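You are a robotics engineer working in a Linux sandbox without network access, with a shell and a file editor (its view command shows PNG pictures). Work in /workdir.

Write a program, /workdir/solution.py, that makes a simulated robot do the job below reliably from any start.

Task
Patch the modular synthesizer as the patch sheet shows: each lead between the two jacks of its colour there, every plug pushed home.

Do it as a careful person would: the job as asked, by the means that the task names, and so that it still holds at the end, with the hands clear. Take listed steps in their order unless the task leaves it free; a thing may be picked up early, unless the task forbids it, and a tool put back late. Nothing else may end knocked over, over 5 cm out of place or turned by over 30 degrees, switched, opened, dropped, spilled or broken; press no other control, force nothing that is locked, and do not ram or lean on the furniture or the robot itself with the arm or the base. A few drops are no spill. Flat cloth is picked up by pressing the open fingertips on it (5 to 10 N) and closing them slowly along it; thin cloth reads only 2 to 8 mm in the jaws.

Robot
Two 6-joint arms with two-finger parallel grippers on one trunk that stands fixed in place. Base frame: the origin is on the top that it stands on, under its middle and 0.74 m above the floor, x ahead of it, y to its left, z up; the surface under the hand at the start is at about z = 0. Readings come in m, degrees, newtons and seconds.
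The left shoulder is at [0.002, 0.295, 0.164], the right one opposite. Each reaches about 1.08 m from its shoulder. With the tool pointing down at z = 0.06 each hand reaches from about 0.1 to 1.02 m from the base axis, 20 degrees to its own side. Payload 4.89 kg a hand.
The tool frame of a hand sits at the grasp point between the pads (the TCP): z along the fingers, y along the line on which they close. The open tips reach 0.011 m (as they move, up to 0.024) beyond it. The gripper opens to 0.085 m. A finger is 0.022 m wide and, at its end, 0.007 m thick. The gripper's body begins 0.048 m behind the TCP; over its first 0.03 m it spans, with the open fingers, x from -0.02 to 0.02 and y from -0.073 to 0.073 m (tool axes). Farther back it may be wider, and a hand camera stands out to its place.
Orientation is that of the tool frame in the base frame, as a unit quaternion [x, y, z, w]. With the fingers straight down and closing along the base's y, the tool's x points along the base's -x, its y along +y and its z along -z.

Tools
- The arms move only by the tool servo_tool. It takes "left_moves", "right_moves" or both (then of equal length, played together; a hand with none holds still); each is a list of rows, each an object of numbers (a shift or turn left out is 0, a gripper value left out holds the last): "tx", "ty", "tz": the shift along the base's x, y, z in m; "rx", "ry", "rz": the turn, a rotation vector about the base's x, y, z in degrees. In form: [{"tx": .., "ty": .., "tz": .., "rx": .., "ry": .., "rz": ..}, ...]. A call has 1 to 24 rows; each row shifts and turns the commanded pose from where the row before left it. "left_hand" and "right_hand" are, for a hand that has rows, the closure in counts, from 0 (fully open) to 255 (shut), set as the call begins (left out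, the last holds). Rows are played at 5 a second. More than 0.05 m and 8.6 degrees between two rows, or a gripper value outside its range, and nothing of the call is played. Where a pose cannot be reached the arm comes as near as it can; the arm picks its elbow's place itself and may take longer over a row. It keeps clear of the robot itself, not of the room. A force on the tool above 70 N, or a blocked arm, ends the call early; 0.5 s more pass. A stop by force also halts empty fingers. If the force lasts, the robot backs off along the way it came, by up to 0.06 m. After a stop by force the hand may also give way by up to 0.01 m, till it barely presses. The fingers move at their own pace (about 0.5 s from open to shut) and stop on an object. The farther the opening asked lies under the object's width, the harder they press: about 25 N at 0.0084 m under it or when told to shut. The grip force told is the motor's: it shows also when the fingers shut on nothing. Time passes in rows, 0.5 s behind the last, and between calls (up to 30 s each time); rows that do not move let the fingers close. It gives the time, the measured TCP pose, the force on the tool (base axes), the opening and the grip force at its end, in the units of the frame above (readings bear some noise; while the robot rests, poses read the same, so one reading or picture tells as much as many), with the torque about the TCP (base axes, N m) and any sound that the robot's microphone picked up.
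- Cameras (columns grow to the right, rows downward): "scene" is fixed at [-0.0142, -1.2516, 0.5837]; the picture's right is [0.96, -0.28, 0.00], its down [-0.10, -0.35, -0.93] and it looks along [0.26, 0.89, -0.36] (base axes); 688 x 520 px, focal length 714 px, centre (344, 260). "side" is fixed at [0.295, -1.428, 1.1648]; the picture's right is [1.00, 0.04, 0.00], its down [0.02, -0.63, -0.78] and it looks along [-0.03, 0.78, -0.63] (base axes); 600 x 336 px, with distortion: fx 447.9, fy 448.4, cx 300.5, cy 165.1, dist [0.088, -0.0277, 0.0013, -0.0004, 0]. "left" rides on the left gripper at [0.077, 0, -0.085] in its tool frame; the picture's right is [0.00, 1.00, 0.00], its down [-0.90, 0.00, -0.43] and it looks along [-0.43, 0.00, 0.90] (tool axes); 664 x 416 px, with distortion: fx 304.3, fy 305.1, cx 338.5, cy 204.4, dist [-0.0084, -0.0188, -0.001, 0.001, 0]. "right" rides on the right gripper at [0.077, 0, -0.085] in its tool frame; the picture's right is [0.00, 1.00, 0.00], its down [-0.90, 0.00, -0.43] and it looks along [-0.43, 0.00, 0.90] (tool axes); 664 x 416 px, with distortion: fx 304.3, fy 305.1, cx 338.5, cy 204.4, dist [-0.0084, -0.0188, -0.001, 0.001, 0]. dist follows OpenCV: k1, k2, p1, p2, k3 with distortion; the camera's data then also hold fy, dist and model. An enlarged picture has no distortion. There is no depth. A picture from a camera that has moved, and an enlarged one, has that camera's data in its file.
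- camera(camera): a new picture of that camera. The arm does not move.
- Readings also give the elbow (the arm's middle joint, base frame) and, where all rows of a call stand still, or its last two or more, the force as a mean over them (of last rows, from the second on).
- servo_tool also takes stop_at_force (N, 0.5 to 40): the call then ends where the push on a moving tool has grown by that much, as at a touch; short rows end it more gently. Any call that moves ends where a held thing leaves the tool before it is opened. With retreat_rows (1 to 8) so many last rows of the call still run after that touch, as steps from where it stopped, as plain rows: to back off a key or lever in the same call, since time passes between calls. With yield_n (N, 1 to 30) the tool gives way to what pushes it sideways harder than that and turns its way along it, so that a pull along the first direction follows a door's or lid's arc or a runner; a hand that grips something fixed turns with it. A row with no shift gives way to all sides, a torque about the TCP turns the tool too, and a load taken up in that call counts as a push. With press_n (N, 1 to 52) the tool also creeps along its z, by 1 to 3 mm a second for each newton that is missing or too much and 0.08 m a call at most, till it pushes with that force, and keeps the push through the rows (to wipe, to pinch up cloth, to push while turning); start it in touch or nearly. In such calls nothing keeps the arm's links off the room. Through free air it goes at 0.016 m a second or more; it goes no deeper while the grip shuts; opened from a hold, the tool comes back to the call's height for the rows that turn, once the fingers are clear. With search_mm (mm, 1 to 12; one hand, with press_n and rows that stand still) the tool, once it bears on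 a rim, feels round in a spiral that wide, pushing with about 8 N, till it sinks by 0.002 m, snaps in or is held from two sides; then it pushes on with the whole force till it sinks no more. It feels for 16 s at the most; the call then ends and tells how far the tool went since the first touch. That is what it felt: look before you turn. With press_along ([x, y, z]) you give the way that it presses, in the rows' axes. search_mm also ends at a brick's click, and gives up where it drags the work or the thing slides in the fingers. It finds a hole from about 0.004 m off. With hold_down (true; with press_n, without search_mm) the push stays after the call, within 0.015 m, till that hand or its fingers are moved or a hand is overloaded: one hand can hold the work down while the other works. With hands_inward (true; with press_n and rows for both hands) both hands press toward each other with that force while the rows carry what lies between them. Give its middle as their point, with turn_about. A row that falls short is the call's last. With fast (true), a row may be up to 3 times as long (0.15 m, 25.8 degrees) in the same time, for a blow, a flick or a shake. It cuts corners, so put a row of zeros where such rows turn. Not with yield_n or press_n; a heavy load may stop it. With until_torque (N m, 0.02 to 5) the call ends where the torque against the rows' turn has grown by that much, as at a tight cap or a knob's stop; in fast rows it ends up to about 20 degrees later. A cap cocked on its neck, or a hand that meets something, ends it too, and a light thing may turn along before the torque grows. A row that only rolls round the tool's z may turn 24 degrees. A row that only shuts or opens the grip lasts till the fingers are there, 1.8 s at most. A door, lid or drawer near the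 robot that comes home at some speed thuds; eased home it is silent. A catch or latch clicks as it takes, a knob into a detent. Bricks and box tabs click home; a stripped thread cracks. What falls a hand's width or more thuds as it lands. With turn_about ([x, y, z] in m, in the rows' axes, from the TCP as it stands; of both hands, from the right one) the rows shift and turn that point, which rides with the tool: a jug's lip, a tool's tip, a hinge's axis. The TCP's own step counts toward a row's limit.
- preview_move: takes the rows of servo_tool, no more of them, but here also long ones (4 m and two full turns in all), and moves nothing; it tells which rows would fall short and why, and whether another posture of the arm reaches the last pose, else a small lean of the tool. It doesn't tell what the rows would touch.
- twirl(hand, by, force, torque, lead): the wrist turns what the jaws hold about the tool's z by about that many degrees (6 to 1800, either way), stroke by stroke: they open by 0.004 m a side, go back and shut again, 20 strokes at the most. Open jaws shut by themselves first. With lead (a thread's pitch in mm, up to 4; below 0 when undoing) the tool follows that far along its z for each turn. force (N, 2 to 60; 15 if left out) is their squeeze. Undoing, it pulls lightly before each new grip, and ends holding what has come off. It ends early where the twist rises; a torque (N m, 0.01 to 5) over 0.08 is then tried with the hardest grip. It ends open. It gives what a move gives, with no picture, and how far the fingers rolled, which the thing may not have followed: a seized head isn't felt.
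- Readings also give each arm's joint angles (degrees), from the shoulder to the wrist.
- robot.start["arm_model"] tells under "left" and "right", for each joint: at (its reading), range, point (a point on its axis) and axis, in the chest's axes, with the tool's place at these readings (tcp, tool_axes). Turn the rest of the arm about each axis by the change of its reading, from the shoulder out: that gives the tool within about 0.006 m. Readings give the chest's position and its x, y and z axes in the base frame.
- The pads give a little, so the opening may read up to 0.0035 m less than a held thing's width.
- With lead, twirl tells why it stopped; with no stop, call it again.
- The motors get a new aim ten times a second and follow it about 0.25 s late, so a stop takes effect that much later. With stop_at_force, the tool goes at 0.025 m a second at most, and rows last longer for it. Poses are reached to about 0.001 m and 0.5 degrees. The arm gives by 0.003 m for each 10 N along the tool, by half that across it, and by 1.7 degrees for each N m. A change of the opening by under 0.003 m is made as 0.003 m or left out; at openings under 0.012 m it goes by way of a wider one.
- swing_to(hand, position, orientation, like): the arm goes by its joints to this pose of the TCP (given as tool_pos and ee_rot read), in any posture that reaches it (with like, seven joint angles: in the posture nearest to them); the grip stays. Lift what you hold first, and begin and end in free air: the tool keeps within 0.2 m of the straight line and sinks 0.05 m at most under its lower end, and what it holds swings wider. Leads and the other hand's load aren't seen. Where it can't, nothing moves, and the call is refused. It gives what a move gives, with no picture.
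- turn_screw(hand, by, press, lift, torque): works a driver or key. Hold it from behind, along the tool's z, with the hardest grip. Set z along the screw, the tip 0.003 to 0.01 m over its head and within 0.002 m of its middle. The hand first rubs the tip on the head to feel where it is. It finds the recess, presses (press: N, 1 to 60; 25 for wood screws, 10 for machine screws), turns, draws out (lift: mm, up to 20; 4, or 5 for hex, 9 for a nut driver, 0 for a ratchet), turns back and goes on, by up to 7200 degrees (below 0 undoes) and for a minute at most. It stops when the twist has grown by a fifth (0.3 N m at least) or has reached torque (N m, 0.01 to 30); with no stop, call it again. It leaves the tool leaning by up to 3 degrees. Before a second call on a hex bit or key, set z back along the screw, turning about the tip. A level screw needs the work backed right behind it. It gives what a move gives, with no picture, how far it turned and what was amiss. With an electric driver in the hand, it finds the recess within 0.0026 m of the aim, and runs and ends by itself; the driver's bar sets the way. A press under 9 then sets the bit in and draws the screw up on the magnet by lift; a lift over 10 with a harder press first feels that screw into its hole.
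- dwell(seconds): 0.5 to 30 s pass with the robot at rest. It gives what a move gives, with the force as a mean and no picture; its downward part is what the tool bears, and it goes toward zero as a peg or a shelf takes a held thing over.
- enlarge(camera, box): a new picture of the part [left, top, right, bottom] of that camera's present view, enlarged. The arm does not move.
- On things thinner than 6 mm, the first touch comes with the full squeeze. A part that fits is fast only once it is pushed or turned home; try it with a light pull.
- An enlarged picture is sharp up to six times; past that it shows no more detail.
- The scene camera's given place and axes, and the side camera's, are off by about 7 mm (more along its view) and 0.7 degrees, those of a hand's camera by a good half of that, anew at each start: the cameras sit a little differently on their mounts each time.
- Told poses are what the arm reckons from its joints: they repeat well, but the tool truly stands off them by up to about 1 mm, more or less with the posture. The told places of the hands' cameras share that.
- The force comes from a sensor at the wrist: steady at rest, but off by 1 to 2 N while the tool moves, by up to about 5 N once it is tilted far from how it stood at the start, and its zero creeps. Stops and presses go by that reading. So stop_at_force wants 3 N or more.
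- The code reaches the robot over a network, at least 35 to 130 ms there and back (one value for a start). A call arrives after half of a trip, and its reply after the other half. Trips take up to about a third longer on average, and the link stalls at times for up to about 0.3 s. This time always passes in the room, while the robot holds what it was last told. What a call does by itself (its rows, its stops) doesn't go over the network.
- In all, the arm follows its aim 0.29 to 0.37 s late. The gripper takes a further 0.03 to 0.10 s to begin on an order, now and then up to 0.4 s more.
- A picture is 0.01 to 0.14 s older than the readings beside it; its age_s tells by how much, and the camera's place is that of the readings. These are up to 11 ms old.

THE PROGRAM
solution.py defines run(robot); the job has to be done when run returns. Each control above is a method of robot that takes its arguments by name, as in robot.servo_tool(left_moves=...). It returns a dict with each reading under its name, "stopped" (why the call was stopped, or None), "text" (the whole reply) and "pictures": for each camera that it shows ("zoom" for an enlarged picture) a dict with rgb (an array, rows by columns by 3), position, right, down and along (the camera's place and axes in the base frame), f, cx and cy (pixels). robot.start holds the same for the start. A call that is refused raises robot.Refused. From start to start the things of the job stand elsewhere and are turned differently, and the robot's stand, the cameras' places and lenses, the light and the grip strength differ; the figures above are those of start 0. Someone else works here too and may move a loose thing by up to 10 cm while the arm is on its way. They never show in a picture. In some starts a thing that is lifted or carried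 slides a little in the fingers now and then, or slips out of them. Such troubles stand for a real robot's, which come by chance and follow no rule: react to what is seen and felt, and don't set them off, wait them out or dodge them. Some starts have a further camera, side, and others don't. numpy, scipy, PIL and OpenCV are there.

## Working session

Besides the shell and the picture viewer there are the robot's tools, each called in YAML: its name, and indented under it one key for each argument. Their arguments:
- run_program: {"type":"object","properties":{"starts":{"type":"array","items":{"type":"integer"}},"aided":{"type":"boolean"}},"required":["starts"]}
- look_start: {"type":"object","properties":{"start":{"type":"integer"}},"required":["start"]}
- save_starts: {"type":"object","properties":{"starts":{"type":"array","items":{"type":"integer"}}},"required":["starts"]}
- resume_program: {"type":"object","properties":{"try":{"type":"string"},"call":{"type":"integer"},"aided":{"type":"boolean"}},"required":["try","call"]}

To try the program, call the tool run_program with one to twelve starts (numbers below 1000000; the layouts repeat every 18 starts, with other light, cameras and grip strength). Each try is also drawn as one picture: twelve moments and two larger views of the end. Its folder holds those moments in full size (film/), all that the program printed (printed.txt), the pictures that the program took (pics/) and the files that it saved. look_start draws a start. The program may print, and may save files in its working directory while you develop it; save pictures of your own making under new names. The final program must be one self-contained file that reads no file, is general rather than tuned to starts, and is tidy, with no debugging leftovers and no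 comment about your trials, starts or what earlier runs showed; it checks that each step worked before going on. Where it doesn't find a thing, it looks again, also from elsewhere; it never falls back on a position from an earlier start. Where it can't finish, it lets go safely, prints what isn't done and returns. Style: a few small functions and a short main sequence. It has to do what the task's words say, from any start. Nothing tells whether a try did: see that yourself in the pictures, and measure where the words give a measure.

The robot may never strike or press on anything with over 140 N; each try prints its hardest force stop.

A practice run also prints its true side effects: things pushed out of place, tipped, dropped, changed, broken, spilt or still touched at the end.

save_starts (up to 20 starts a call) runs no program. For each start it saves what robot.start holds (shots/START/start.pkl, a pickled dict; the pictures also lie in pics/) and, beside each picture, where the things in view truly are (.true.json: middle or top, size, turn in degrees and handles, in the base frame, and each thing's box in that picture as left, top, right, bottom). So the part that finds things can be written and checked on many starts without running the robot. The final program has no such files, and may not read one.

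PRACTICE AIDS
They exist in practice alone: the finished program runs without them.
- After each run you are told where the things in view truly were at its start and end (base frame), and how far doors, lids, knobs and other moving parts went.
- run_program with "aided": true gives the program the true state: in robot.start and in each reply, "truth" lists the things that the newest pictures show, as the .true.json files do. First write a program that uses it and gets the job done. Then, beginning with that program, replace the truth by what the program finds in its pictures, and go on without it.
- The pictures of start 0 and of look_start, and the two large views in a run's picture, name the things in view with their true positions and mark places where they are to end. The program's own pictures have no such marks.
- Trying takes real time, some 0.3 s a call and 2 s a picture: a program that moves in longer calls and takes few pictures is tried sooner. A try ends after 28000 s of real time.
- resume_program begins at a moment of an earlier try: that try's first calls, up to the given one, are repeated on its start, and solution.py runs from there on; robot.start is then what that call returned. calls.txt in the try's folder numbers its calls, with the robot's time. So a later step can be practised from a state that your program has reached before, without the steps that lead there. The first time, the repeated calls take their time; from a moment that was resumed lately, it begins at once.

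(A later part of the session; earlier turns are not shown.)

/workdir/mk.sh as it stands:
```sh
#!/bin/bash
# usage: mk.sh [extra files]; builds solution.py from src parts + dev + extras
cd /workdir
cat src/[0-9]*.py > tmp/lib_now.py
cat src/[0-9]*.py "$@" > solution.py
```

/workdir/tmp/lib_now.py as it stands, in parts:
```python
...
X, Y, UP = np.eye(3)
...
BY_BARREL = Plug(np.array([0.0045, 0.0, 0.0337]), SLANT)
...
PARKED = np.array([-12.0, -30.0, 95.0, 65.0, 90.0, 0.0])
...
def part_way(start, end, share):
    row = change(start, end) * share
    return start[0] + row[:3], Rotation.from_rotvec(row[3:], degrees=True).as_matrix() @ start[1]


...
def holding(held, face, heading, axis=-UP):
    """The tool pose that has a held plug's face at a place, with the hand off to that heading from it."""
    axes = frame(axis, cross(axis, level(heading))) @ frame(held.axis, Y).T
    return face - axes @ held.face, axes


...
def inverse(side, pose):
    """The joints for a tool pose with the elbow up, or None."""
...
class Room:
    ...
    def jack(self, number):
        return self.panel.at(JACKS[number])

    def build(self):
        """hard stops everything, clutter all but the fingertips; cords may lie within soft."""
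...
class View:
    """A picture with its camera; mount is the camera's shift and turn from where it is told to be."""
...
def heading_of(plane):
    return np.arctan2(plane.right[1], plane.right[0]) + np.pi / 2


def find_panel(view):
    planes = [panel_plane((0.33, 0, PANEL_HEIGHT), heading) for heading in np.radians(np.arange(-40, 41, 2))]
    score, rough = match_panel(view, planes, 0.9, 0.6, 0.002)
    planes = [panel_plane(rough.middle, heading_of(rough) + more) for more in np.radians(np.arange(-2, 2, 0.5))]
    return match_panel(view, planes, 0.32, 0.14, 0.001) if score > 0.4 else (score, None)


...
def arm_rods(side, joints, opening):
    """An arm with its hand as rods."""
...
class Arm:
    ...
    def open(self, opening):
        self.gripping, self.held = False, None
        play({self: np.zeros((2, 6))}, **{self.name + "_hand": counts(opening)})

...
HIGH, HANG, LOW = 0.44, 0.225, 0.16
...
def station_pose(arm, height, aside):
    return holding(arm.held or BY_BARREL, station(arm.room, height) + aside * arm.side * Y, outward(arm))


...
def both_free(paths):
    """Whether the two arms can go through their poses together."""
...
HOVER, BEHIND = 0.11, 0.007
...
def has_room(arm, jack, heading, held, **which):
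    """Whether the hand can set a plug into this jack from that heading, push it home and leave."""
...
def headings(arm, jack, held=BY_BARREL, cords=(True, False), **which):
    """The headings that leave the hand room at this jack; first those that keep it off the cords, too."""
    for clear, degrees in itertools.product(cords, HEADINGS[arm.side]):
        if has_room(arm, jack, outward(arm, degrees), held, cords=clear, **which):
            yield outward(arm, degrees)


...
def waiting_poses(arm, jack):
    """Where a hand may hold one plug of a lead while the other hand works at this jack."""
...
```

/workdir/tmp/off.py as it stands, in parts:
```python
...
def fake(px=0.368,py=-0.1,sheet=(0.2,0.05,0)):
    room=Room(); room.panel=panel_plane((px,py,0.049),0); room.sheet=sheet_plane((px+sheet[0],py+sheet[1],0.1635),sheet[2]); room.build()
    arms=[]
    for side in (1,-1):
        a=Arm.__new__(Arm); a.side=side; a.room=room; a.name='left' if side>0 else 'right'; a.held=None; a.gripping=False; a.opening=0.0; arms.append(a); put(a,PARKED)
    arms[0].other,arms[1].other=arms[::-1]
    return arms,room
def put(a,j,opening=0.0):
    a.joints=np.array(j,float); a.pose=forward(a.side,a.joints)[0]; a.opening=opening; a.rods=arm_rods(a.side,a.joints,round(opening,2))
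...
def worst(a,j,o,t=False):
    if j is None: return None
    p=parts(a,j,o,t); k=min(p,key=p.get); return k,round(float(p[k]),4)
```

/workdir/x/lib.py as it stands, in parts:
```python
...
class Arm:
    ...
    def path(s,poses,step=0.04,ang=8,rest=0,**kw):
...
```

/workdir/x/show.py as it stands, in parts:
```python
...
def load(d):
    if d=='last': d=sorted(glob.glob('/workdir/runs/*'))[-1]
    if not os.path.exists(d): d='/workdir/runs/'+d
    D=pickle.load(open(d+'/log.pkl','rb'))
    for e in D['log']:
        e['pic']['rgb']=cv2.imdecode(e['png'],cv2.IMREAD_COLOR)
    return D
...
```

```bash
cd /workdir && cat src/20_view.py src/30_plugs.py src/50_survey.py; cat tmp/off.py
```

```text
# ---------------------------------------------------------------- pictures

class View:
    """A picture with its camera; mount is the camera's shift and turn from where it is told to be."""

    def __init__(self, picture, mount, white):
        self.picture, self.rgb, self.white = picture, picture["rgb"], white
        left, _, right = np.linalg.svd([picture["right"], picture["down"], picture["along"]])
        self.told = left @ right
        self.focal = np.array([picture["f"], picture.get("fy", picture["f"])])
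        self.centre = np.array([picture["cx"], picture["cy"]]) - 0.5
        self.lens = np.asarray(picture.get("dist", np.zeros(5)), float)
        self.set_mount(mount)

    def set_mount(self, mount):
        self.eye = self.picture["position"] + mount[:3] @ self.told
        self.axes = Rotation.from_rotvec(mount[3:]).as_matrix() @ self.told

    def depth(self, points):
        return (points - self.eye) @ self.axes[2]

    def scale(self, points):
        """Pixels to the metre at these points."""
        return self.focal[0] / np.maximum(self.depth(points), 1e-3)

    def project(self, points):
        local = (points - self.eye) @ self.axes.T
        x, y = (np.clip(local[..., k] / np.maximum(local[..., 2], 1e-3), -2, 2) for k in (0, 1))
        k1, k2, p1, p2, k3 = self.lens
        square = np.minimum(x * x + y * y, 2)
        gain = 1 + square * (k1 + square * (k2 + square * k3))
        bent = [x * gain + 2 * p1 * x * y + p2 * (square + 2 * x * x),
                y * gain + p1 * (square + 2 * y * y) + 2 * p2 * x * y]
        return np.stack(bent, -1) * self.focal + self.centre

    def shows(self, points):
        pixels = self.project(points)
        return np.all((pixels > 1) & (pixels < np.array(self.rgb.shape[1::-1]) - 2), axis=-1)

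    def on_level(self, point, height):
        """The place at that height which is seen in line with a point."""
        return self.eye + (point - self.eye) * (height - self.eye[2]) / (point[2] - self.eye[2])

    def sample(self, points, image):
        return pick(image, self.project(points))

    def grey(self):
        return self.rgb.astype(np.float32).mean(2)

    def hue(self):
        logs = np.log(cv2.GaussianBlur(self.rgb.astype(np.float32), (0, 0), 0.7) + 6)
        return logs[..., :2] - logs[..., 1:] - np.float32(self.white)

    def mask(self, colour, near):
        """From 0 to 1, how surely each pixel has this colour; glints on things near that point are filled."""
        def off(hue):
            return np.hypot(self.hue[..., 0] - hue[0], self.hue[..., 1] - hue[1])

        rivals = [hue for name, hue in HUES.items() if name != colour] + DULL_HUES
        sure = np.clip(0.5 + (np.min([off(hue) for hue in rivals], 0) - off(HUES[colour])) / 0.2, 0, 1)
        size = 2 * int(0.0013 * self.scale(near)) + 1
        return cv2.morphologyEx(sure, cv2.MORPH_CLOSE, cv2.getStructuringElement(cv2.MORPH_ELLIPSE, (size, size)))


def pick(image, pixels):
    """An image's values at the given pixels, zero outside it."""
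    flat = pixels.reshape(-1, 2).astype(np.float32)
    padded = np.vstack([flat, np.zeros((-len(flat) % 256, 2), np.float32)]).reshape(-1, 256, 2)
    values = cv2.remap(image, padded, None, cv2.INTER_LINEAR)
    return values.reshape(-1, *image.shape[2:])[:len(flat)].reshape(pixels.shape[:-1] + image.shape[2:])


@functools.lru_cache(maxsize=None)
def panel_pattern(step):
    """The panel's print in shades of grey: dark strips, knobs and jacks."""
    uv = Plane(np.zeros(3), X, Y).grid(0.3, 0.124, step / 2)[..., :2]
    pattern = np.full(uv.shape[:2], 0.7, np.float32)
    pattern[(np.abs((uv[..., 0] + 0.03) % 0.06 - 0.03) < 0.0278) & (np.abs(uv[..., 1] + 0.0376) < 0.0154)] = 0.28
    for centres, radius, shade in ((KNOBS, 0.008, 0.22), (JACKS, RING, 0.48)):
        for centre in centres:
            pattern[np.linalg.norm(uv - centre, axis=2) < radius] = shade
    return cv2.GaussianBlur(pattern, (0, 0), 1.2)[::2, ::2].copy()


def match_panel(view, planes, width, height, step):
    """How well the panel's print is seen at best in any of the planes, and that plane set on it."""
    pattern = panel_pattern(step)
    smooth = cv2.GaussianBlur(view.grey, (0, 0), 0.4 * step * view.scale(planes[0].middle)) - view.grey.mean()
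    grain = np.random.default_rng(0).standard_normal((500, 500), np.float32)
    best = (-1.0, None)
    for plane in planes:
        grid = plane.grid(width, height, step)
        flat = view.sample(grid, smooth) + grain[:grid.shape[0], :grid.shape[1]]
        _, score, _, (column, row) = cv2.minMaxLoc(cv2.matchTemplate(flat, pattern, cv2.TM_CCOEFF_NORMED))
        if score > best[0]:
            best = score, plane.moved(grid[row + pattern.shape[0] // 2, column + pattern.shape[1] // 2])
    return best


def heading_of(plane):
    return np.arctan2(plane.right[1], plane.right[0]) + np.pi / 2


def find_panel(view):
    planes = [panel_plane((0.33, 0, PANEL_HEIGHT), heading) for heading in np.radians(np.arange(-40, 41, 2))]
    score, rough = match_panel(view, planes, 0.9, 0.6, 0.002)
    planes = [panel_plane(rough.middle, heading_of(rough) + more) for more in np.radians(np.arange(-2, 2, 0.5))]
    return match_panel(view, planes, 0.32, 0.14, 0.001) if score > 0.4 else (score, None)


def find_sheet(view, panel):
    score, sheet = 0, sheet_plane(panel.at((0, 0.23)) + (SHEET_HEIGHT - PANEL_HEIGHT) * UP, heading_of(panel))
    for reach, degrees, width, step in ((0.1, 20, 0.7, 0.003), (0.02, 4, 0.36, 0.002), (0.004, 1, 0.33, 0.001)):
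        middle, heading = sheet.middle * (1, 1, 0) + SHEET_HEIGHT * UP, heading_of(sheet)
        planes = [sheet_plane(middle + level(heading) * reach * a, heading + np.radians(degrees) * b)
                  for a, b in itertools.product(np.linspace(-1, 1, 11), np.linspace(-1, 1, 9))]
        score, sheet = match_panel(view, planes, width, width - 0.18, step)
    return score, sheet


def find_rings(view, panel, reach=0.0045):
    """The numbers of the jacks whose rings are seen near their places, and the rings' pixels."""
    step = 0.0002
    offsets = Plane(np.zeros(3), X, Y).grid(0.0128, 0.0128, step)[..., :2]
    rim = np.exp(-0.5 * ((np.linalg.norm(offsets, axis=2) - RING) / 0.0004) ** 2).astype(np.float32)
    outward = (unit(offsets) * rim[..., None]).astype(np.float32)
    numbers, pixels = [], []
    for number, place in enumerate(panel.at(JACKS)):
        grid = panel.moved(place).grid(0.0128 + 2 * reach, 0.0128 + 2 * reach, step)
        if not view.shows(grid[::len(grid) - 1, ::len(grid) - 1]).all():
            continue
        flat = cv2.GaussianBlur(view.sample(grid, view.grey), (0, 0), 1.5)
        slope = np.stack(np.gradient(flat)[::-1], -1) * (1 if number >= 10 else -1)
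        size = np.linalg.norm(slope, axis=2, keepdims=True)
        slope = (slope / np.sqrt(size + 1e-3)).astype(np.float32)
        fit = cv2.matchTemplate(slope, outward, cv2.TM_CCORR)
        total = cv2.matchTemplate(np.sqrt(size).astype(np.float32), rim, cv2.TM_CCORR)
        _, peak, _, (column, row) = cv2.minMaxLoc(fit)
        if peak > 0.8 * total[row, column] and 0 < min(row, column) and max(row, column) < len(fit) - 1:
            shift = [(a - c) / (2 * (a - 2 * b + c)) for a, b, c in
                     (fit[row, column - 1:column + 2], fit[row - 1:row + 2, column])]
            uv = (np.array([column, row]) + shift - len(fit) // 2) * step
            numbers.append(number)
            pixels.append(view.project(panel.moved(place).at(uv)))
    return numbers, np.array(pixels)


def adjust(panel, sightings):
    """The panel's pose and both cameras' mounts that explain the sightings (side, view, rings) best."""
    def unpack(x):
        return panel_plane(x[:3], x[3]), {1: x[4:10], -1: x[10:16]}, x[16:].reshape(-1, 3)

    def misfit(x):
        plane, mounts, wobble = unpack(x)
        parts = [wobble.ravel() / 0.0004, [(x[2] - PANEL_HEIGHT) / 0.001]]
        parts += [mount / np.repeat([0.004, 0.008], 3) for mount in mounts.values()]
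        for (side, view, (numbers, pixels)), shift in zip(sightings, wobble):
            view.set_mount(mounts[side])
            places = plane.at(JACKS[numbers]) + shift
            parts.append(((view.project(places) - pixels) / view.scale(places)[:, None]).ravel() / 0.0002)
        return np.concatenate(parts)

    start = np.r_[panel.middle, heading_of(panel), np.zeros(12 + 3 * len(sightings))]
    return unpack(least_squares(misfit, start, loss="soft_l1", f_scale=2.0, x_scale=0.001).x)[:2]


def markings(grey, valid, uv):
    """Fine light and dark marks in a square-on picture, and the part of it that counts as the panel's face."""
    valid = np.float32(valid & np.all(np.abs(uv + (0, 0.018)) < (0.149, 0.044), axis=-1))
    valid = cv2.erode(cv2.morphologyEx(valid, cv2.MORPH_CLOSE, np.ones((5, 5))), np.ones((9, 9)))
    fine, coarse = (cv2.GaussianBlur(np.log(grey + 8) * valid, (0, 0), blur)
                    / (cv2.GaussianBlur(valid, (0, 0), blur) + 1e-4) for blur in (1.5, 7))
    return np.tanh((fine - coarse) / 0.15) * valid, valid


def read_lettering(view, rings):
    """The marks on the empty panel, laid out by its jacks."""
    uv = Plane(np.zeros(3), X, Y).grid(0.36, 0.18, FINE)[..., :2]
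    pixels = cv2.perspectiveTransform(uv, cv2.findHomography(JACKS[rings[0]], rings[1])[0])
    return markings(pick(view.grey, pixels), True, uv)[0]


def find_jack(view, room, jack):
    """Where a jack is seen, by the lettering around it that neither leads nor the held pin hide; or None."""
    uv = Plane(np.r_[JACKS[jack], 0], X, Y).grid(0.06, 0.06, FINE)[..., :2]
    grid, place = room.panel.at(uv), room.jack(jack)
    toward = unit((view.eye - place) * (1, 1, 0))
    along, across = (grid - place) @ toward, (grid - place) @ cross(toward, UP)
    clear = (along > -0.028) & ((along > -0.004) | (np.abs(across) > 0.003))
    dull = np.linalg.norm(view.sample(grid, view.hue), axis=2) < 0.42
    seen, valid = markings(view.sample(grid, view.grey), view.shows(grid) & clear & dull, uv)
    known = cv2.getRectSubPix(room.lettering, (421, 421), JACKS[jack] / FINE + (900, 450))
    power = np.maximum(cv2.matchTemplate(known ** 2, valid, cv2.TM_CCORR) * (seen ** 2).sum(), 1e4)
    _, score, _, best = cv2.minMaxLoc(cv2.matchTemplate(known, seen, cv2.TM_CCORR) / np.sqrt(power))
    return room.panel.at(JACKS[jack] + (60 - np.array(best)) * FINE) if score > 0.38 else None


def print_hue(view, panel):
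    """The mean hue of the panel's light print."""
    grid = panel.moved(panel.at((0, 0.008))).grid(0.29, 0.04, 0.002)
    grid = grid[view.shows(grid)]
    grey = view.sample(grid, view.grey)
    return view.sample(grid, view.hue)[grey > 0.8 * np.median(grey)].mean(0) + view.white


def read_sheet(view, sheet):
    """For each colour on the sheet its two jacks, or None if the picture leaves a doubt."""
    shares = []
    for colour in HUES:
        mask = view.mask(colour, sheet.middle)
        shares.append([cv2.blur(view.sample(sheet.moved(place).grid(0.014, 0.014, 0.0005), mask), (13, 13))
                       [6:-6, 6:-6].max() for place in sheet.at(JACKS)])
    shares = np.array(shares)
    marked = (shares > 0.7) & (shares == shares.max(0))
    patch = {colour: list(np.flatnonzero(row)) for colour, row in zip(HUES, marked) if row.any()}
    clear = view.shows(sheet.at(JACKS)).all() and patch and all(len(jacks) == 2 for jacks in patch.values())
    return patch if clear else None


# ---------------------------------------------------------------- plugs in pictures

# Where a plug has its colour (weight above 0) and where not: mm behind its face, mm aside, weight.
PROBES = np.array([(s, t, 1 / 21) for s in (2, 7, 13, 19, 24) for t in (-3.8, 0, 3.8)]
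                  + [(s, 0, 2 / 21) for s in (29, 34, 39)]
                  + [(s, t, -1 / 20) for s in (2, 7, 13, 19, 24) for t in (-7.5, 7.5)]
                  + [(s, t, -1 / 20) for s in (32, 37) for t in (-5.5, 5.5)]
                  + [(s, t, -2 / 20) for s, t in ((-3.5, -3.5), (-3.5, 3.5), (-8, 0))]) * (0.001, 0.001, 1)


def pointing(elevations, step):
    """Directions all round at each of the elevations, about that many degrees apart."""
    return np.array([level(heading) * np.cos(rise) + UP * np.sin(rise) for rise in np.radians(elevations)
                     for heading in np.linspace(0, 2 * np.pi, int(360 * np.cos(rise) / step) + 2)[1:]])


def likeness(views, masks, faces, axes):
    """How much each of these plugs looks like what the masks show, 1 at best."""
    total = 0
    for view, mask in zip(views, masks):
        aside = unit(np.cross(axes, faces - view.eye))
        points = faces[:, None] - PROBES[:, :1] * axes[:, None] + PROBES[:, 1:2] * aside[:, None]
        total = total + view.sample(points, mask) @ PROBES[:, 2]
    return total / len(views)


def contour(view, plug):
    """Points on the barrel's outline as the view has it, and the way outward at each."""
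    face, axis = plug
    sight = face - BARREL / 2 * axis - view.eye
    aside = unit(cross(axis, sight))
    bulge = -np.sign(axis @ sight) * cross(aside, axis)
    points = [(face - s * axis + RADIUS * way, way)
              for s in np.linspace(0.002, BARREL - 0.002, 10) for way in (aside, -aside)]
    points += [(face + RADIUS * (np.sin(a) * aside + np.cos(a) * bulge), axis) for a in np.linspace(-1.1, 1.1, 12)]
    return np.array(points).transpose(1, 0, 2)


def edges(view, mask, plug, reach):
    """For each point of the contour the nearby edge's pixel, the way across it, and whether there is one."""
    points, outward = contour(view, plug)
    pixels, scale = view.project(points), view.scale(plug.face)
    across = unit(view.project(points + 0.001 * outward) - pixels)
    offsets = np.arange(-round(2 * reach * scale) - 4, round(2 * reach * scale) + 5) / 2
    lines = pixels[:, None] + offsets[:, None] * across[:, None]
    shades = pick(cv2.GaussianBlur(view.rgb.astype(np.float32), (0, 0), 0.8), lines)
    wide = max(2.0, 0.0005 * scale) * across[:, None]
    fall = pick(mask, lines - wide) - pick(mask, lines + wide)
    slope = np.linalg.norm(np.gradient(shades, axis=1), axis=2)
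    best = np.clip((slope * (fall > 0.4)).argmax(1), 1, len(offsets) - 2)
    rows = np.arange(len(points))
    close = np.abs(offsets - offsets[best][:, None]) < wide.std() * 2.2
    weights = np.maximum(slope - 0.6 * slope[rows, best][:, None], 0) * close + 1e-9
    found = pixels + across * ((weights @ offsets) / weights.sum(1))[:, None]
    return found, across, fall[rows, best] > 0.4


def refine(views, masks, plug, doubt):
    """The plug set on the edges in the pictures; doubt is how far off its place may be."""
    axes = frame(plug.axis, X if abs(plug.axis[0]) < 0.7 else Y)

    def varied(x):
        return Plug(plug.face + x[:3], unit(plug.axis + axes[:, :2] @ x[3:] * 20))

    def misfit(x):
        parts = [x[:3] / doubt, x[3:] / 0.01]
        for view, (found, across, seen) in zip(views, sightings):
            off = ((view.project(contour(view, varied(x))[0]) - found) * across).sum(1)
            parts.append(off[seen] / (0.3 + 0.00005 * len(views) ** 2 * view.scale(plug.face) / 2))
        return np.concatenate(parts)

    x = np.zeros(5)
    for reach in (0.0025, 0.0012, 0.0006):
        sightings = [edges(view, mask, varied(x), reach) for view, mask in zip(views, masks)]
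        x = least_squares(misfit, x, loss="soft_l1", x_scale=0.001, max_nfev=15).x
    return varied(x)


def find_plugs(views, colour, places, directions, doubt=0.003, least=0.62):
    """The plugs of a colour that lie at any of the places, the likeliest first."""
    masks = [view.mask(colour, places.mean(0)) for view in views]
    thickness = np.min([view.sample(places, cv2.distanceTransform(np.uint8(mask > 0.5), cv2.DIST_L2, 5))
                        / view.scale(places) for view, mask in zip(views, masks)], 0)
    axes = np.repeat(directions, 11, 0)
    ahead = axes * np.tile(np.linspace(0.003, BARREL - 0.003, 11), len(directions))[:, None]
    found = []
    for _ in range(10):
        if thickness.max() < 0.0033:
            break
        seed = places[thickness.argmax()]
        best = likeness(views, masks, seed + ahead, axes).argmax()
        plug = refine(views, masks, Plug(seed + ahead[best], axes[best]), doubt)
        score = likeness(views, masks, plug.face[None], plug.axis[None])[0]
        thickness[np.linalg.norm(places - seed, axis=1) < 0.009] = 0
        if score > least:
            found.append((score, plug))
            thickness[rod_gaps(places, np.r_[plug.face, plug.face - SLEEVE * plug.axis, 0.01][None])[:, 0] < 0] = 0
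    return [plug for _, plug in sorted(found, key=lambda entry: -entry[0])]


def slide_of(view, colour, plug):
    """How far a plug is seen ahead of where it should be along its axis, or None."""
    aside = unit(cross(plug.axis, view.eye - plug.face))
    rim = [plug.face + RADIUS * (np.sin(a) * aside + np.cos(a) * cross(aside, plug.axis))
           for a in np.linspace(-0.9, 0.9, 11)]
    slides = np.arange(-0.012, 0.012, 0.0001)
    shown = view.sample(rim + slides[:, None, None] * plug.axis, view.mask(colour, plug.face)).mean(1)
    fall = np.convolve(shown, np.repeat([-1, 0, 1], [20, 1, 20]) / 20, "valid")
    return slides[20 + fall.argmax()] if fall.max() > 0.3 else None


def pin_tip(view, plug):
    """Where the tip of a plug's pin is seen, near where it should be."""
    aside = unit(cross(plug.axis, view.eye - plug.face))
    near = cross(aside, plug.axis)
    tip = plug.face + PIN * plug.axis
    shape = [(tip + 0.0009 * (np.sin(a) * aside + np.cos(a) * near), plug.axis) for a in np.linspace(-1, 1, 6)]
    for way in (aside, -aside):
        shape += [(tip - s * plug.axis + 0.00175 * way, way) for s in np.linspace(0.002, 0.009, 12)]
        shape += [(tip - s * plug.axis + (0.0009 + 0.6 * s) * way, unit(way + 0.6 * plug.axis))
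                  for s in (0.0001, 0.0005, 0.0009)]
    points, outward = np.array(shape).transpose(1, 0, 2)
    steps = lattice((-0.002, -0.0007, 0), (0.002, 0.0002, 0), 0.00005)
    shifts = steps[:, :1] * aside + steps[:, 1:2] * plug.axis
    smooth = cv2.GaussianBlur(view.rgb.astype(np.float32), (0, 0), 1.0)
    inside, outside = (view.sample(points + shifts[:, None] + by * outward, smooth) for by in (-0.00012, 0.00012))
    bare = np.linalg.norm(view.sample(points + shifts[:, None] - 0.0005 * outward, view.hue), axis=2) < 0.6
    score = (np.sqrt(np.linalg.norm(inside - outside, axis=2)) * bare).mean(1)
    return tip + shifts[(score - np.square((steps + (0, 0.00025, 0)) / (0.003, 0.0008, 1)).sum(1)).argmax()]


def find_hole(view, place, reach):
    """Where the dark hole of the jack at a place is seen, or None; it may be twice as far off along the view."""
    toward = unit((view.eye - place) * (1, 1, 0))
    grid = Plane(place, cross(toward, UP), toward).grid(0.007 + 2 * reach, 0.007 + 4.5 * reach, 0.0001)
    radius = np.linalg.norm(Plane(np.zeros(3), X, Y).grid(0.007, 0.007, 0.0001), axis=2)
    shades = np.interp(radius, [0.0019, 0.0023, 0.0026, 0.0029], [0, 1.3, 1.3, 1]).astype(np.float32)
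    fit = cv2.matchTemplate(view.sample(grid, view.grey), shades, cv2.TM_CCOEFF_NORMED)
    _, score, _, (column, row) = cv2.minMaxLoc(fit)
    return grid[row + 35, column + 35] if score > 0.6 else None


def clutter(view, plug):
    """The share of the desk beside a plug, where the fingers go, that is covered by leads."""
    spots = [plug.face - s * plug.axis + t * unit(cross(UP, plug.axis))
             for s in np.arange(0.002, 0.03, 0.002) for t in np.r_[-0.02:-0.007:0.002, 0.008:0.021:0.002]]
    return sum(view.sample(np.array(spots), view.mask(colour, plug.face)).mean() for colour in HUES)


# ---------------------------------------------------------------- the survey

def outline(plane, half):
    return plane.at(np.array([(-1, -1), (1, -1), (1, 1), (-1, 1)]) * half)


def wake(robot):
    """The two arms, raised and drawn back."""
    room = Room()
    arms = [Arm(robot, side, room) for side in (1, -1)]
    arms[0].other, arms[1].other = arms[::-1]
    for arm in arms:
        place, axes = arm.pose
        above = np.r_[place[:2], max(place[2], 0.42)]
        arm.go((above, axes), (np.r_[min(place[0], 0.42), above[1:]], axes), pace=1.0)
    return arms, room


def locate_panel(arms):
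    for arm, (x, y) in itertools.product(arms, ((0.3, 0.0), (0.3, 0.12), (0.3, -0.12), (0.38, 0.0))):
        view = arm.look((x, y, 0.48), (x, y, 0), heading=0.0)
        score, panel = find_panel(view) if view else (0, None)
        if score > 0.6:
            return panel
    raise Trouble("the synthesizer is not in sight")


def sheet_sightings(arms, panel):
    """The sheet's plane and the arm that sees it, from one place after another."""
    heading = heading_of(panel)
    wide = sheet_plane(panel.at((0, 0.23)) + (SHEET_HEIGHT - PANEL_HEIGHT) * UP, heading)
    for arm, u in itertools.product(arms, (0.0, -0.1, 0.1)):
        view = arm.look(panel.at((u, -0.06)) + 0.35 * UP, wide.middle, outline(wide, (0.28, 0.12)), heading)
        score, sheet = find_sheet(view, panel) if view else (0, None)
        if score > 0.6:
            yield sheet, arm
    raise Trouble("the patch sheet cannot be read")


def calibrate(arms, room):
    """Looks at the jacks from several sides, and so finds the panel and the cameras' mounts exactly."""
    panel, sightings = room.panel, []
    target = panel.at((0, -0.022))
    for arm in arms:
        hues = []
        for u, v, high, heading in ((0, 0, 0.2, 0), (0.03, -0.03, 0.23, 75), (0.12, -0.08, 0.2, 35),
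                                    (0, -0.13, 0.14, 0), (-0.17, -0.16, 0.135, -50), (-0.12, -0.08, 0.2, -35),
                                    (-0.03, -0.03, 0.23, -75), (0.06, 0, 0.28, 40), (-0.06, 0, 0.28, -40),
                                    (0, -0.05, 0.3, 0)):
            view = len(hues) < 6 and arm.look(panel.at((u * arm.side, v)) + high * UP, target,
                                              outline(panel.moved(target), (0.15, 0.035)),
                                              heading_of(panel) + np.radians(heading * arm.side))
            if view:
                seen = match_panel(view, [panel], 0.33, 0.15, 0.001)[1]
                rings = find_rings(view, seen)
                if len(rings[0]) >= 8:
                    sightings.append((arm.side, view, rings))
                    hues.append(print_hue(view, seen))
        if len(hues) < 3:
            raise Trouble(f"the {arm.name} camera does not see the jacks")
        arm.white = np.median(hues, 0)
    room.panel, mounts = adjust(panel, sightings)
    room.lettering = read_lettering(*max(sightings, key=lambda sighting: len(sighting[2][0]))[1:])
    for arm in arms:
        arm.mount = mounts[arm.side]


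def survey(arms, room):
    """Finds the panel and the sheet; returns each lead's colour with its left and right jack."""
    room.panel = locate_panel(arms)
    room.build()
    room.sheet, _ = next(sheet_sightings(arms, room.panel))
    room.build()
    calibrate(arms, room)
    for room.sheet, arm in sheet_sightings(arms[::-1], room.panel):
        room.build()
        view = arm.view(outline(room.sheet, (0.165, 0.08)))
        patch = read_sheet(view, match_panel(view, [room.sheet], 0.33, 0.15, 0.001)[1])
        if patch:
            return {colour: sorted(jacks, key=lambda jack: JACKS[jack, 0]) for colour, jacks in patch.items()}
import sys; sys.path[:0]=['/workdir/tmp','/workdir/x']
from lib_now import *
import lib_now as M
np.set_printoptions(precision=4, suppress=True, linewidth=220)
def fake(px=0.368,py=-0.1,sheet=(0.2,0.05,0)):
    room=Room(); room.panel=panel_plane((px,py,0.049),0); room.sheet=sheet_plane((px+sheet[0],py+sheet[1],0.1635),sheet[2]); room.build()
    arms=[]
    for side in (1,-1):
        a=Arm.__new__(Arm); a.side=side; a.room=room; a.name='left' if side>0 else 'right'; a.held=None; a.gripping=False; a.opening=0.0; arms.append(a); put(a,PARKED)
    arms[0].other,arms[1].other=arms[::-1]
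    return arms,room
def put(a,j,opening=0.0):
    a.joints=np.array(j,float); a.pose=forward(a.side,a.joints)[0]; a.opening=opening; a.rods=arm_rods(a.side,a.joints,round(opening,2))
def parts(self,joints,opening,travelling=False):
    room = self.room
    (place, axes), rods = forward(self.side, joints)
    tips = place + finger_points(opening) @ axes.T
    hand = hand_balls(opening)
    hand = np.column_stack([place + hand[:, :3] @ axes.T, hand[:, 3]])
    links = link_balls(rods[3:]) + (0, 0, 0, 0.012)
    balls = np.vstack([hand, links])
    solids = room.hard + (room.soft if travelling else [])
    fixed = np.vstack([room.rods, room.plug_rods()])
    robot = np.vstack([self.other.rods, room.MAST, rods[:2]])
    g=rod_gaps(balls[:, :3], robot)-balls[:,3:]
    return dict(tipsolid=solid_gap(tips, 0, solids), ballsolid=solid_gap(balls[:, :3], balls[:, 3], solids + room.clutter),
               tipfixed=rod_gaps(tips, fixed).min(), tiprobot=rod_gaps(tips[::7], robot).min() - 0.02,
               handfixed=(rod_gaps(hand[:, :3], fixed).min(1) - hand[:, 3]).min(),
               ballrobot=g.min() - 0.015,
               handself=(rod_gaps(hand[:, :3], rods[2:5]).min(1) - hand[:, 3]).min() - 0.01,
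               linkself=(rod_gaps(links[:, :3], rods[2:3]).min(1) - links[:, 3]).reshape(7, -1)[:, 3:].min())
def worst(a,j,o,t=False):
    if j is None: return None
    p=parts(a,j,o,t); k=min(p,key=p.get); return k,round(float(p[k]),4)
```

```bash
cd /workdir && ls shots; python - <<'E'
import json,glob
f=sorted(glob.glob('shots/9/pics/*.true.json'))[0]
d=json.load(open(f)); print(type(d)); print(json.dumps(d)[:1500])
E
nproc
```

```text
0
1
10
11
12
13
14
15
16
17
2
3
4
5
6
7
8
9
<class 'dict'>
{"time_s": 0.0, "things": [{"name": "red patch lead", "centre": [0.158, 0.219, 0.003], "corners": [[0.111, 0.258, 0.002], [0.182, 0.148, 0.005], [0.215, 0.171, 0.005], [0.133, 0.277, 0.002]], "top_z": 0.006}, {"name": "red plug", "centre": [0.195, 0.13, 0.006], "size": [0.011, 0.011, 0.05], "yaw": 175.0, "tilt": 90, "foot_top_z": [0.0, 0.011]}, {"name": "red plug", "centre": [0.228, 0.152, 0.006], "size": [0.011, 0.011, 0.05], "yaw": -179.0, "tilt": 90, "foot_top_z": [0.0, 0.011]}, {"name": "yellow patch lead", "centre": [0.217, -0.377, 0.003], "corners": [[0.191, -0.308, 0.005], [0.204, -0.431, 0.002], [0.236, -0.433, 0.002], [0.231, -0.304, 0.005]], "top_z": 0.006}, {"name": "yellow plug", "centre": [0.19, -0.285, 0.006], "size": [0.011, 0.011, 0.05], "yaw": 148.0, "tilt": 90, "foot_top_z": [0.0, 0.011]}, {"name": "yellow plug", "centre": [0.229, -0.282, 0.006], "size": [0.011, 0.011, 0.05], "yaw": 22.0, "tilt": 90, "foot_top_z": [0.0, 0.011]}, {"name": "blue patch lead", "centre": [0.588, -0.315, 0.003], "corners": [[0.564, -0.244, 0.005], [0.575, -0.374, 0.002], [0.606, -0.371, 0.002], [0.604, -0.242, 0.005]], "top_z": 0.006, "box": [-19, 138, 63, 172]}, {"name": "blue plug", "centre": [0.563, -0.221, 0.006], "size": [0.011, 0.011, 0.05], "yaw": 60.0, "tilt": 90, "foot_top_z":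 [0.0, 0.011], "box": [50, 133, 84, 143]}, {"name": "blue plug", "centre": [0.603, -0.219, 0.006], "size": [0.011, 0.011, 0.05], "yaw": 155.0, "tilt": 90, "foot_top_z": [0.0, 0.011], "box": [62, 161,
2
```

```bash
cd /workdir && python - <<'E'
import json,glob
for s in range(18):
    th={}
    for f in sorted(glob.glob(f'shots/{s}/pics/*.true.json')):
        for t in json.load(open(f))['things']:
            if 'plug' not in t['name'] and 'lead' not in t['name']: th[t['name']]=t
    if s==0: print(list(th))
    print(s,[(k[:12],v['centre'],v.get('yaw')) for k,v in th.items() if 'synth' in k or 'sheet' in k], 'side' if glob.glob(f'shots/{s}/pics/*side*') else '')
E
```

```text
['patch sheet']
0 [('patch sheet', [0.594, 0.02, 0.133], -84.0)] side
1 [] side
2 [] side
3 [] side
4 [] side
5 [] side
6 [] side
7 [] side
8 [] side
9 [] side
10 [] side
11 [] side
12 [] side
13 [] side
14 [] side
15 [] side
16 [] side
17 [] side
```

```bash
cd /workdir && cat > tmp/t30.py <<'E'
import sys; sys.path[:0]=['/workdir/tmp']
from off import *
import pickle
for s in range(18):
    st=pickle.load(open(f'shots/{s}/start.pkl','rb'))
    out=[]
    for cam in ('left','right'):
        v=View(st['pictures'][cam],np.zeros(6),np.zeros(2))
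        sc,p=find_panel(v)
        out.append((round(sc,2),None if p is None else (np.round(p.middle[:2],3),round(np.degrees(heading_of(p)),1))))
    print(s,out)
E
./mk.sh; python tmp/t30.py; grep -h survey runs/02[0-3]*/trace.txt | cut -c1-10,150-300 | head -40
```

```text
0 [(0.51, (array([ 0.484, -0.083]), np.float64(0.0))), (0.48, (array([ 0.488, -0.121]), np.float64(0.0)))]
1 [(0.57, (array([ 0.48 , -0.032]), np.float64(0.0))), (0.36, None)]
2 [(0.49, (array([0.428, 0.071]), np.float64(0.0))), (0.51, (array([0.557, 0.144]), np.float64(5.5)))]
3 [(0.47, (array([0.437, 0.075]), np.float64(0.0))), (0.51, (array([ 0.432, -0.044]), np.float64(-1.5)))]
4 [(0.63, (array([0.369, 0.053]), np.float64(-0.5))), (0.55, (array([0.481, 0.04 ]), np.float64(0.0)))]
5 [(0.53, (array([ 0.44 , -0.009]), np.float64(3.5))), (0.19, None)]
6 [(0.48, (array([0.49 , 0.078]), np.float64(-0.5))), (0.5, (array([0.481, 0.045]), np.float64(0.0)))]
7 [(0.7, (array([ 0.366, -0.047]), np.float64(0.0))), (0.57, (array([ 0.37 , -0.053]), np.float64(-0.5)))]
8 [(0.47, (array([ 0.48 , -0.082]), np.float64(0.0))), (0.38, None)]
9 [(0.51, (array([ 0.48 , -0.039]), np.float64(0.0))), (0.33, None)]
10 [(0.46, (array([0.566, 0.01 ]), np.float64(-4.0))), (0.48, (array([ 0.43 , -0.043]), np.float64(0.0)))]
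11 [(0.51, (array([0.478, 0.074]), np.float64(0.5))), (0.49, (array([0.48, 0.04]), np.float64(0.0)))]
12 [(0.55, (array([ 0.472, -0.091]), np.float64(0.0))), (0.54, (array([ 0.373, -0.109]), np.float64(0.0)))]
13 [(0.4, (array([0.478, 0.036]), np.float64(1.5))), (0.49, (array([ 0.512, -0.298]), np.float64(2.0)))]
14 [(0.37, None), (0.45, (array([ 0.445, -0.286]), np.float64(-3.0)))]
15 [(0.39, (array([0.497, 0.068]), np.float64(4.0))), (0.44, (array([ 0.534, -0.333]), np.float64(-4.5)))]
16 [(0.46, (array([0.485, 0.008]), np.float64(0.0))), (0.47, (array([0.374, 0.   ]), np.float64(0.0)))]
17 [(0.47, (array([ 0.48 , -0.032]), np.float64(3.5))), (0.36, None)]
[40 t74.2 18)]} [ 0.3682 -0.0995  0.0482] [0.5931 0.0195 0.1635]
[41 t74.9 18)]} [0.3179 0.0002 0.0482] [0.5286 0.0544 0.1635]
[39 t75.0 18)]} [0.2674 0.0497 0.0485] [0.4752 0.0843 0.1635]
[39 t71.3 18)]} [0.3179 0.0502 0.048 ] [0.5391 0.0947 0.1635]
[39 t75.5 18)]} [ 0.3178 -0.0504  0.0477] [ 0.5466 -0.0226  0.1624]
[42 t75.6 18)]} [ 0.3677 -0.0499  0.0481] [0.5762 0.0848 0.1635]
[40 t74.5 18)]} [ 0.3682 -0.0995  0.0482] [0.593  0.0195 0.1635]
[39 t76.3 18)]} [ 0.368  -0.0497  0.0488] [ 0.6216 -0.1029  0.1646]
[41 t74.6 18)]} [0.3178 0.0002 0.0481] [0.5285 0.0541 0.1635]
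[40 t74.5 18)]} [ 0.3676 -0.1003  0.0482] [ 0.6061 -0.0612  0.1635]
[39 t75.3 18)]} [0.2674 0.0497 0.0485] [0.4752 0.0843 0.1635]
[39 t71.5 18)]} [0.3178 0.0502 0.048 ] [0.5387 0.0945 0.1635]
[39 t71.2 18)]} [0.318  0.0497 0.0479] [0.5648 0.0841 0.1635]
[39 t70.1 18)]} [0.3676 0.0501 0.0484] [0.6285 0.0504 0.1635]
[39 t75.5 18)]} [ 0.3178 -0.0504  0.0477] [ 0.5467 -0.0227  0.1624]
[39 t73.8 18)]} [0.3675 0.0494 0.0484] [0.5993 0.1269 0.1635]
[39 t70.6 18)]} [ 0.3678 -0.0498  0.0484] [0.6214 0.0248 0.1635]
[40 t73.9 18)]} [ 0.3676 -0.0997  0.0486] [ 0.5744 -0.0419  0.1635]
```

```bash
cd /workdir && cat > tmp/t31.py <<'E'
import sys; sys.path[:0]=['/workdir/tmp']
from off import *
for px,py in ((0.318,-0.1),(0.268,0.05),(0.268,-0.05),(0.318,0.0)):
    arms,room=fake(px,py)
    L,R=arms
    for plugged in ({0:'r',12:'r',2:'b',14:'b'},{0:'r',12:'r'},{}):
        room.plugged=plugged; room.build()
        for a in arms: put(a,PARKED)
        hs={c:[round(np.degrees(h)) for h in headings(L,1,cords=[c],other=arm_rods(-1,PARKED,0.0))] for c in (True,False)}
        print(px,py,list(plugged),hs)
        if len(plugged)==4:
            for a in arms: put(a,inverse(a.side,station_pose(a,LOW+0.04,0.07)),0.011); a.held=BY_BARREL
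            for d in hs[False]:
                h=np.radians(d); n1=n2=n=0
                for wait,rods in waiting_poses(R,1):
                    paths={L:[holding(BY_BARREL,room.jack(1)+HOVER*UP,h)],R:[wait]}
                    a=both_free(paths); b=has_room(L,1,h,BY_BARREL,other=rods); n+=1; n1+=a; n2+=b
                print('   ',d,n,n1,n2)
E
time python tmp/t31.py
```

```text
0.318 -0.1 [0, 12, 2, 14] {True: [180], False: [180]}
    180 36 0 21
0.318 -0.1 [0, 12] {True: [180, 195], False: [180, 195, 210]}
0.318 -0.1 [] {True: [180, 195, 165, 150, 210, 135, 120, 105, 90, 75, 60, 45, 30, 15], False: [180, 195, 165, 150, 210, 135, 120, 105, 90, 75, 60, 45, 30, 15]}
0.268 0.05 [0, 12, 2, 14] {True: [], False: []}
0.268 0.05 [0, 12] {True: [195], False: [195, 210]}
0.268 0.05 [] {True: [195, 210, 75, 60, 45, 30, 15], False: [195, 210, 75, 60, 45, 30, 15]}
0.268 -0.05 [0, 12, 2, 14] {True: [180], False: [180]}
    180 43 0 28
0.268 -0.05 [0, 12] {True: [180], False: [180, 210]}
0.268 -0.05 [] {True: [180, 165, 150, 210, 75, 60, 45, 30, 15], False: [180, 165, 150, 210, 75, 60, 45, 30, 15]}
0.318 0.0 [0, 12, 2, 14] {True: [180], False: [180]}
    180 45 41 30
0.318 0.0 [0, 12] {True: [180, 195], False: [180, 195, 210]}
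0.318 0.0 [] {True: [180, 195, 165, 210, 90, 75, 60, 45, 30, 15], False: [180, 195, 165, 210, 90, 75, 60, 45, 30, 15]}
real	0m7.823s
user	0m7.909s
sys	0m0.040s
```

```bash
cd /workdir && cat > tmp/t32.py <<'E'
import sys; sys.path[:0]=['/workdir/tmp']
from off import *
for px,py in ((0.318,-0.1),(0.268,-0.05)):
    arms,room=fake(px,py)
    L,R=arms
    room.plugged={0:'r',12:'r',2:'b',14:'b'}; room.build()
    for a in arms: put(a,inverse(a.side,station_pose(a,LOW+0.04,0.07)),0.011); a.held=BY_BARREL
    a0=L.pose; a1=holding(BY_BARREL,room.jack(1)+HOVER*UP,np.pi)
    put(R,PARKED)
    for s in np.linspace(0,1,11):
        j=inverse(1,part_way(a0,a1,s)); print(round(s,1),None if j is None else np.round(j),worst(L,j,0.012))
E
time python tmp/t32.py
```

```text
0.0 [  24.  -18.  126.   97.   57. -109.] ('ballsolid', 0.0293)
0.1 [ 24. -21. 131. 107.  55. -94.] ('ballsolid', 0.0199)
0.2 [ 25. -24. 136. 119.  56. -77.] ('ballsolid', 0.0099)
0.3 [ 27. -25. 140. 132.  59. -59.] ('ballsolid', -0.0007)
0.4 [ 32. -24. 142. 144.  65. -41.] ('ballsolid', -0.0101)
0.5 [ 38. -22. 143. 153.  75. -23.] ('ballsolid', -0.0146)
0.6 [ 44. -18. 142. 159.  86.  -6.] ('ballsolid', -0.0105)
0.7 [ 51. -14. 140. 161.  97.  10.] ('ballsolid', 0.003)
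0.8 [ 56. -10. 137. 159. 107.  26.] ('ballsolid', 0.023)
0.9 [ 60.  -6. 133. 153. 115.  42.] ('ballsolid', 0.046)
1.0 [ 63.  -2. 128. 144. 121.  58.] ('handself', 0.0621)
0.0 [  23.  -22.  128.   95.   57. -111.] ('ballsolid', 0.0706)
0.1 [ 22. -27. 134. 103.  55. -96.] ('ballsolid', 0.0604)
0.2 [ 22. -31. 139. 113.  55. -80.] ('ballsolid', 0.0484)
0.3 [ 25. -34. 143. 125.  58. -62.] ('ballsolid', 0.0329)
0.4 [ 29. -34. 146. 136.  64. -43.] ('ballsolid', 0.0141)
0.5 [ 36. -32. 148. 147.  74. -24.] ('ballsolid', -0.0027)
0.6 [ 44. -29. 148. 154.  86.  -6.] ('ballsolid', -0.0098)
0.7 [ 52. -24. 146. 157.  98.  11.] ('ballsolid', -0.0032)
0.8 [ 59. -19. 143. 155. 108.  28.] ('ballsolid', 0.0136)
0.9 [ 64. -15. 140. 149. 116.  45.] ('ballsolid', 0.035)
1.0 [ 67. -11. 135. 140. 122.  62.] ('ballrobot', 0.0554)
real	0m0.504s
user	0m0.624s
sys	0m0.064s
```

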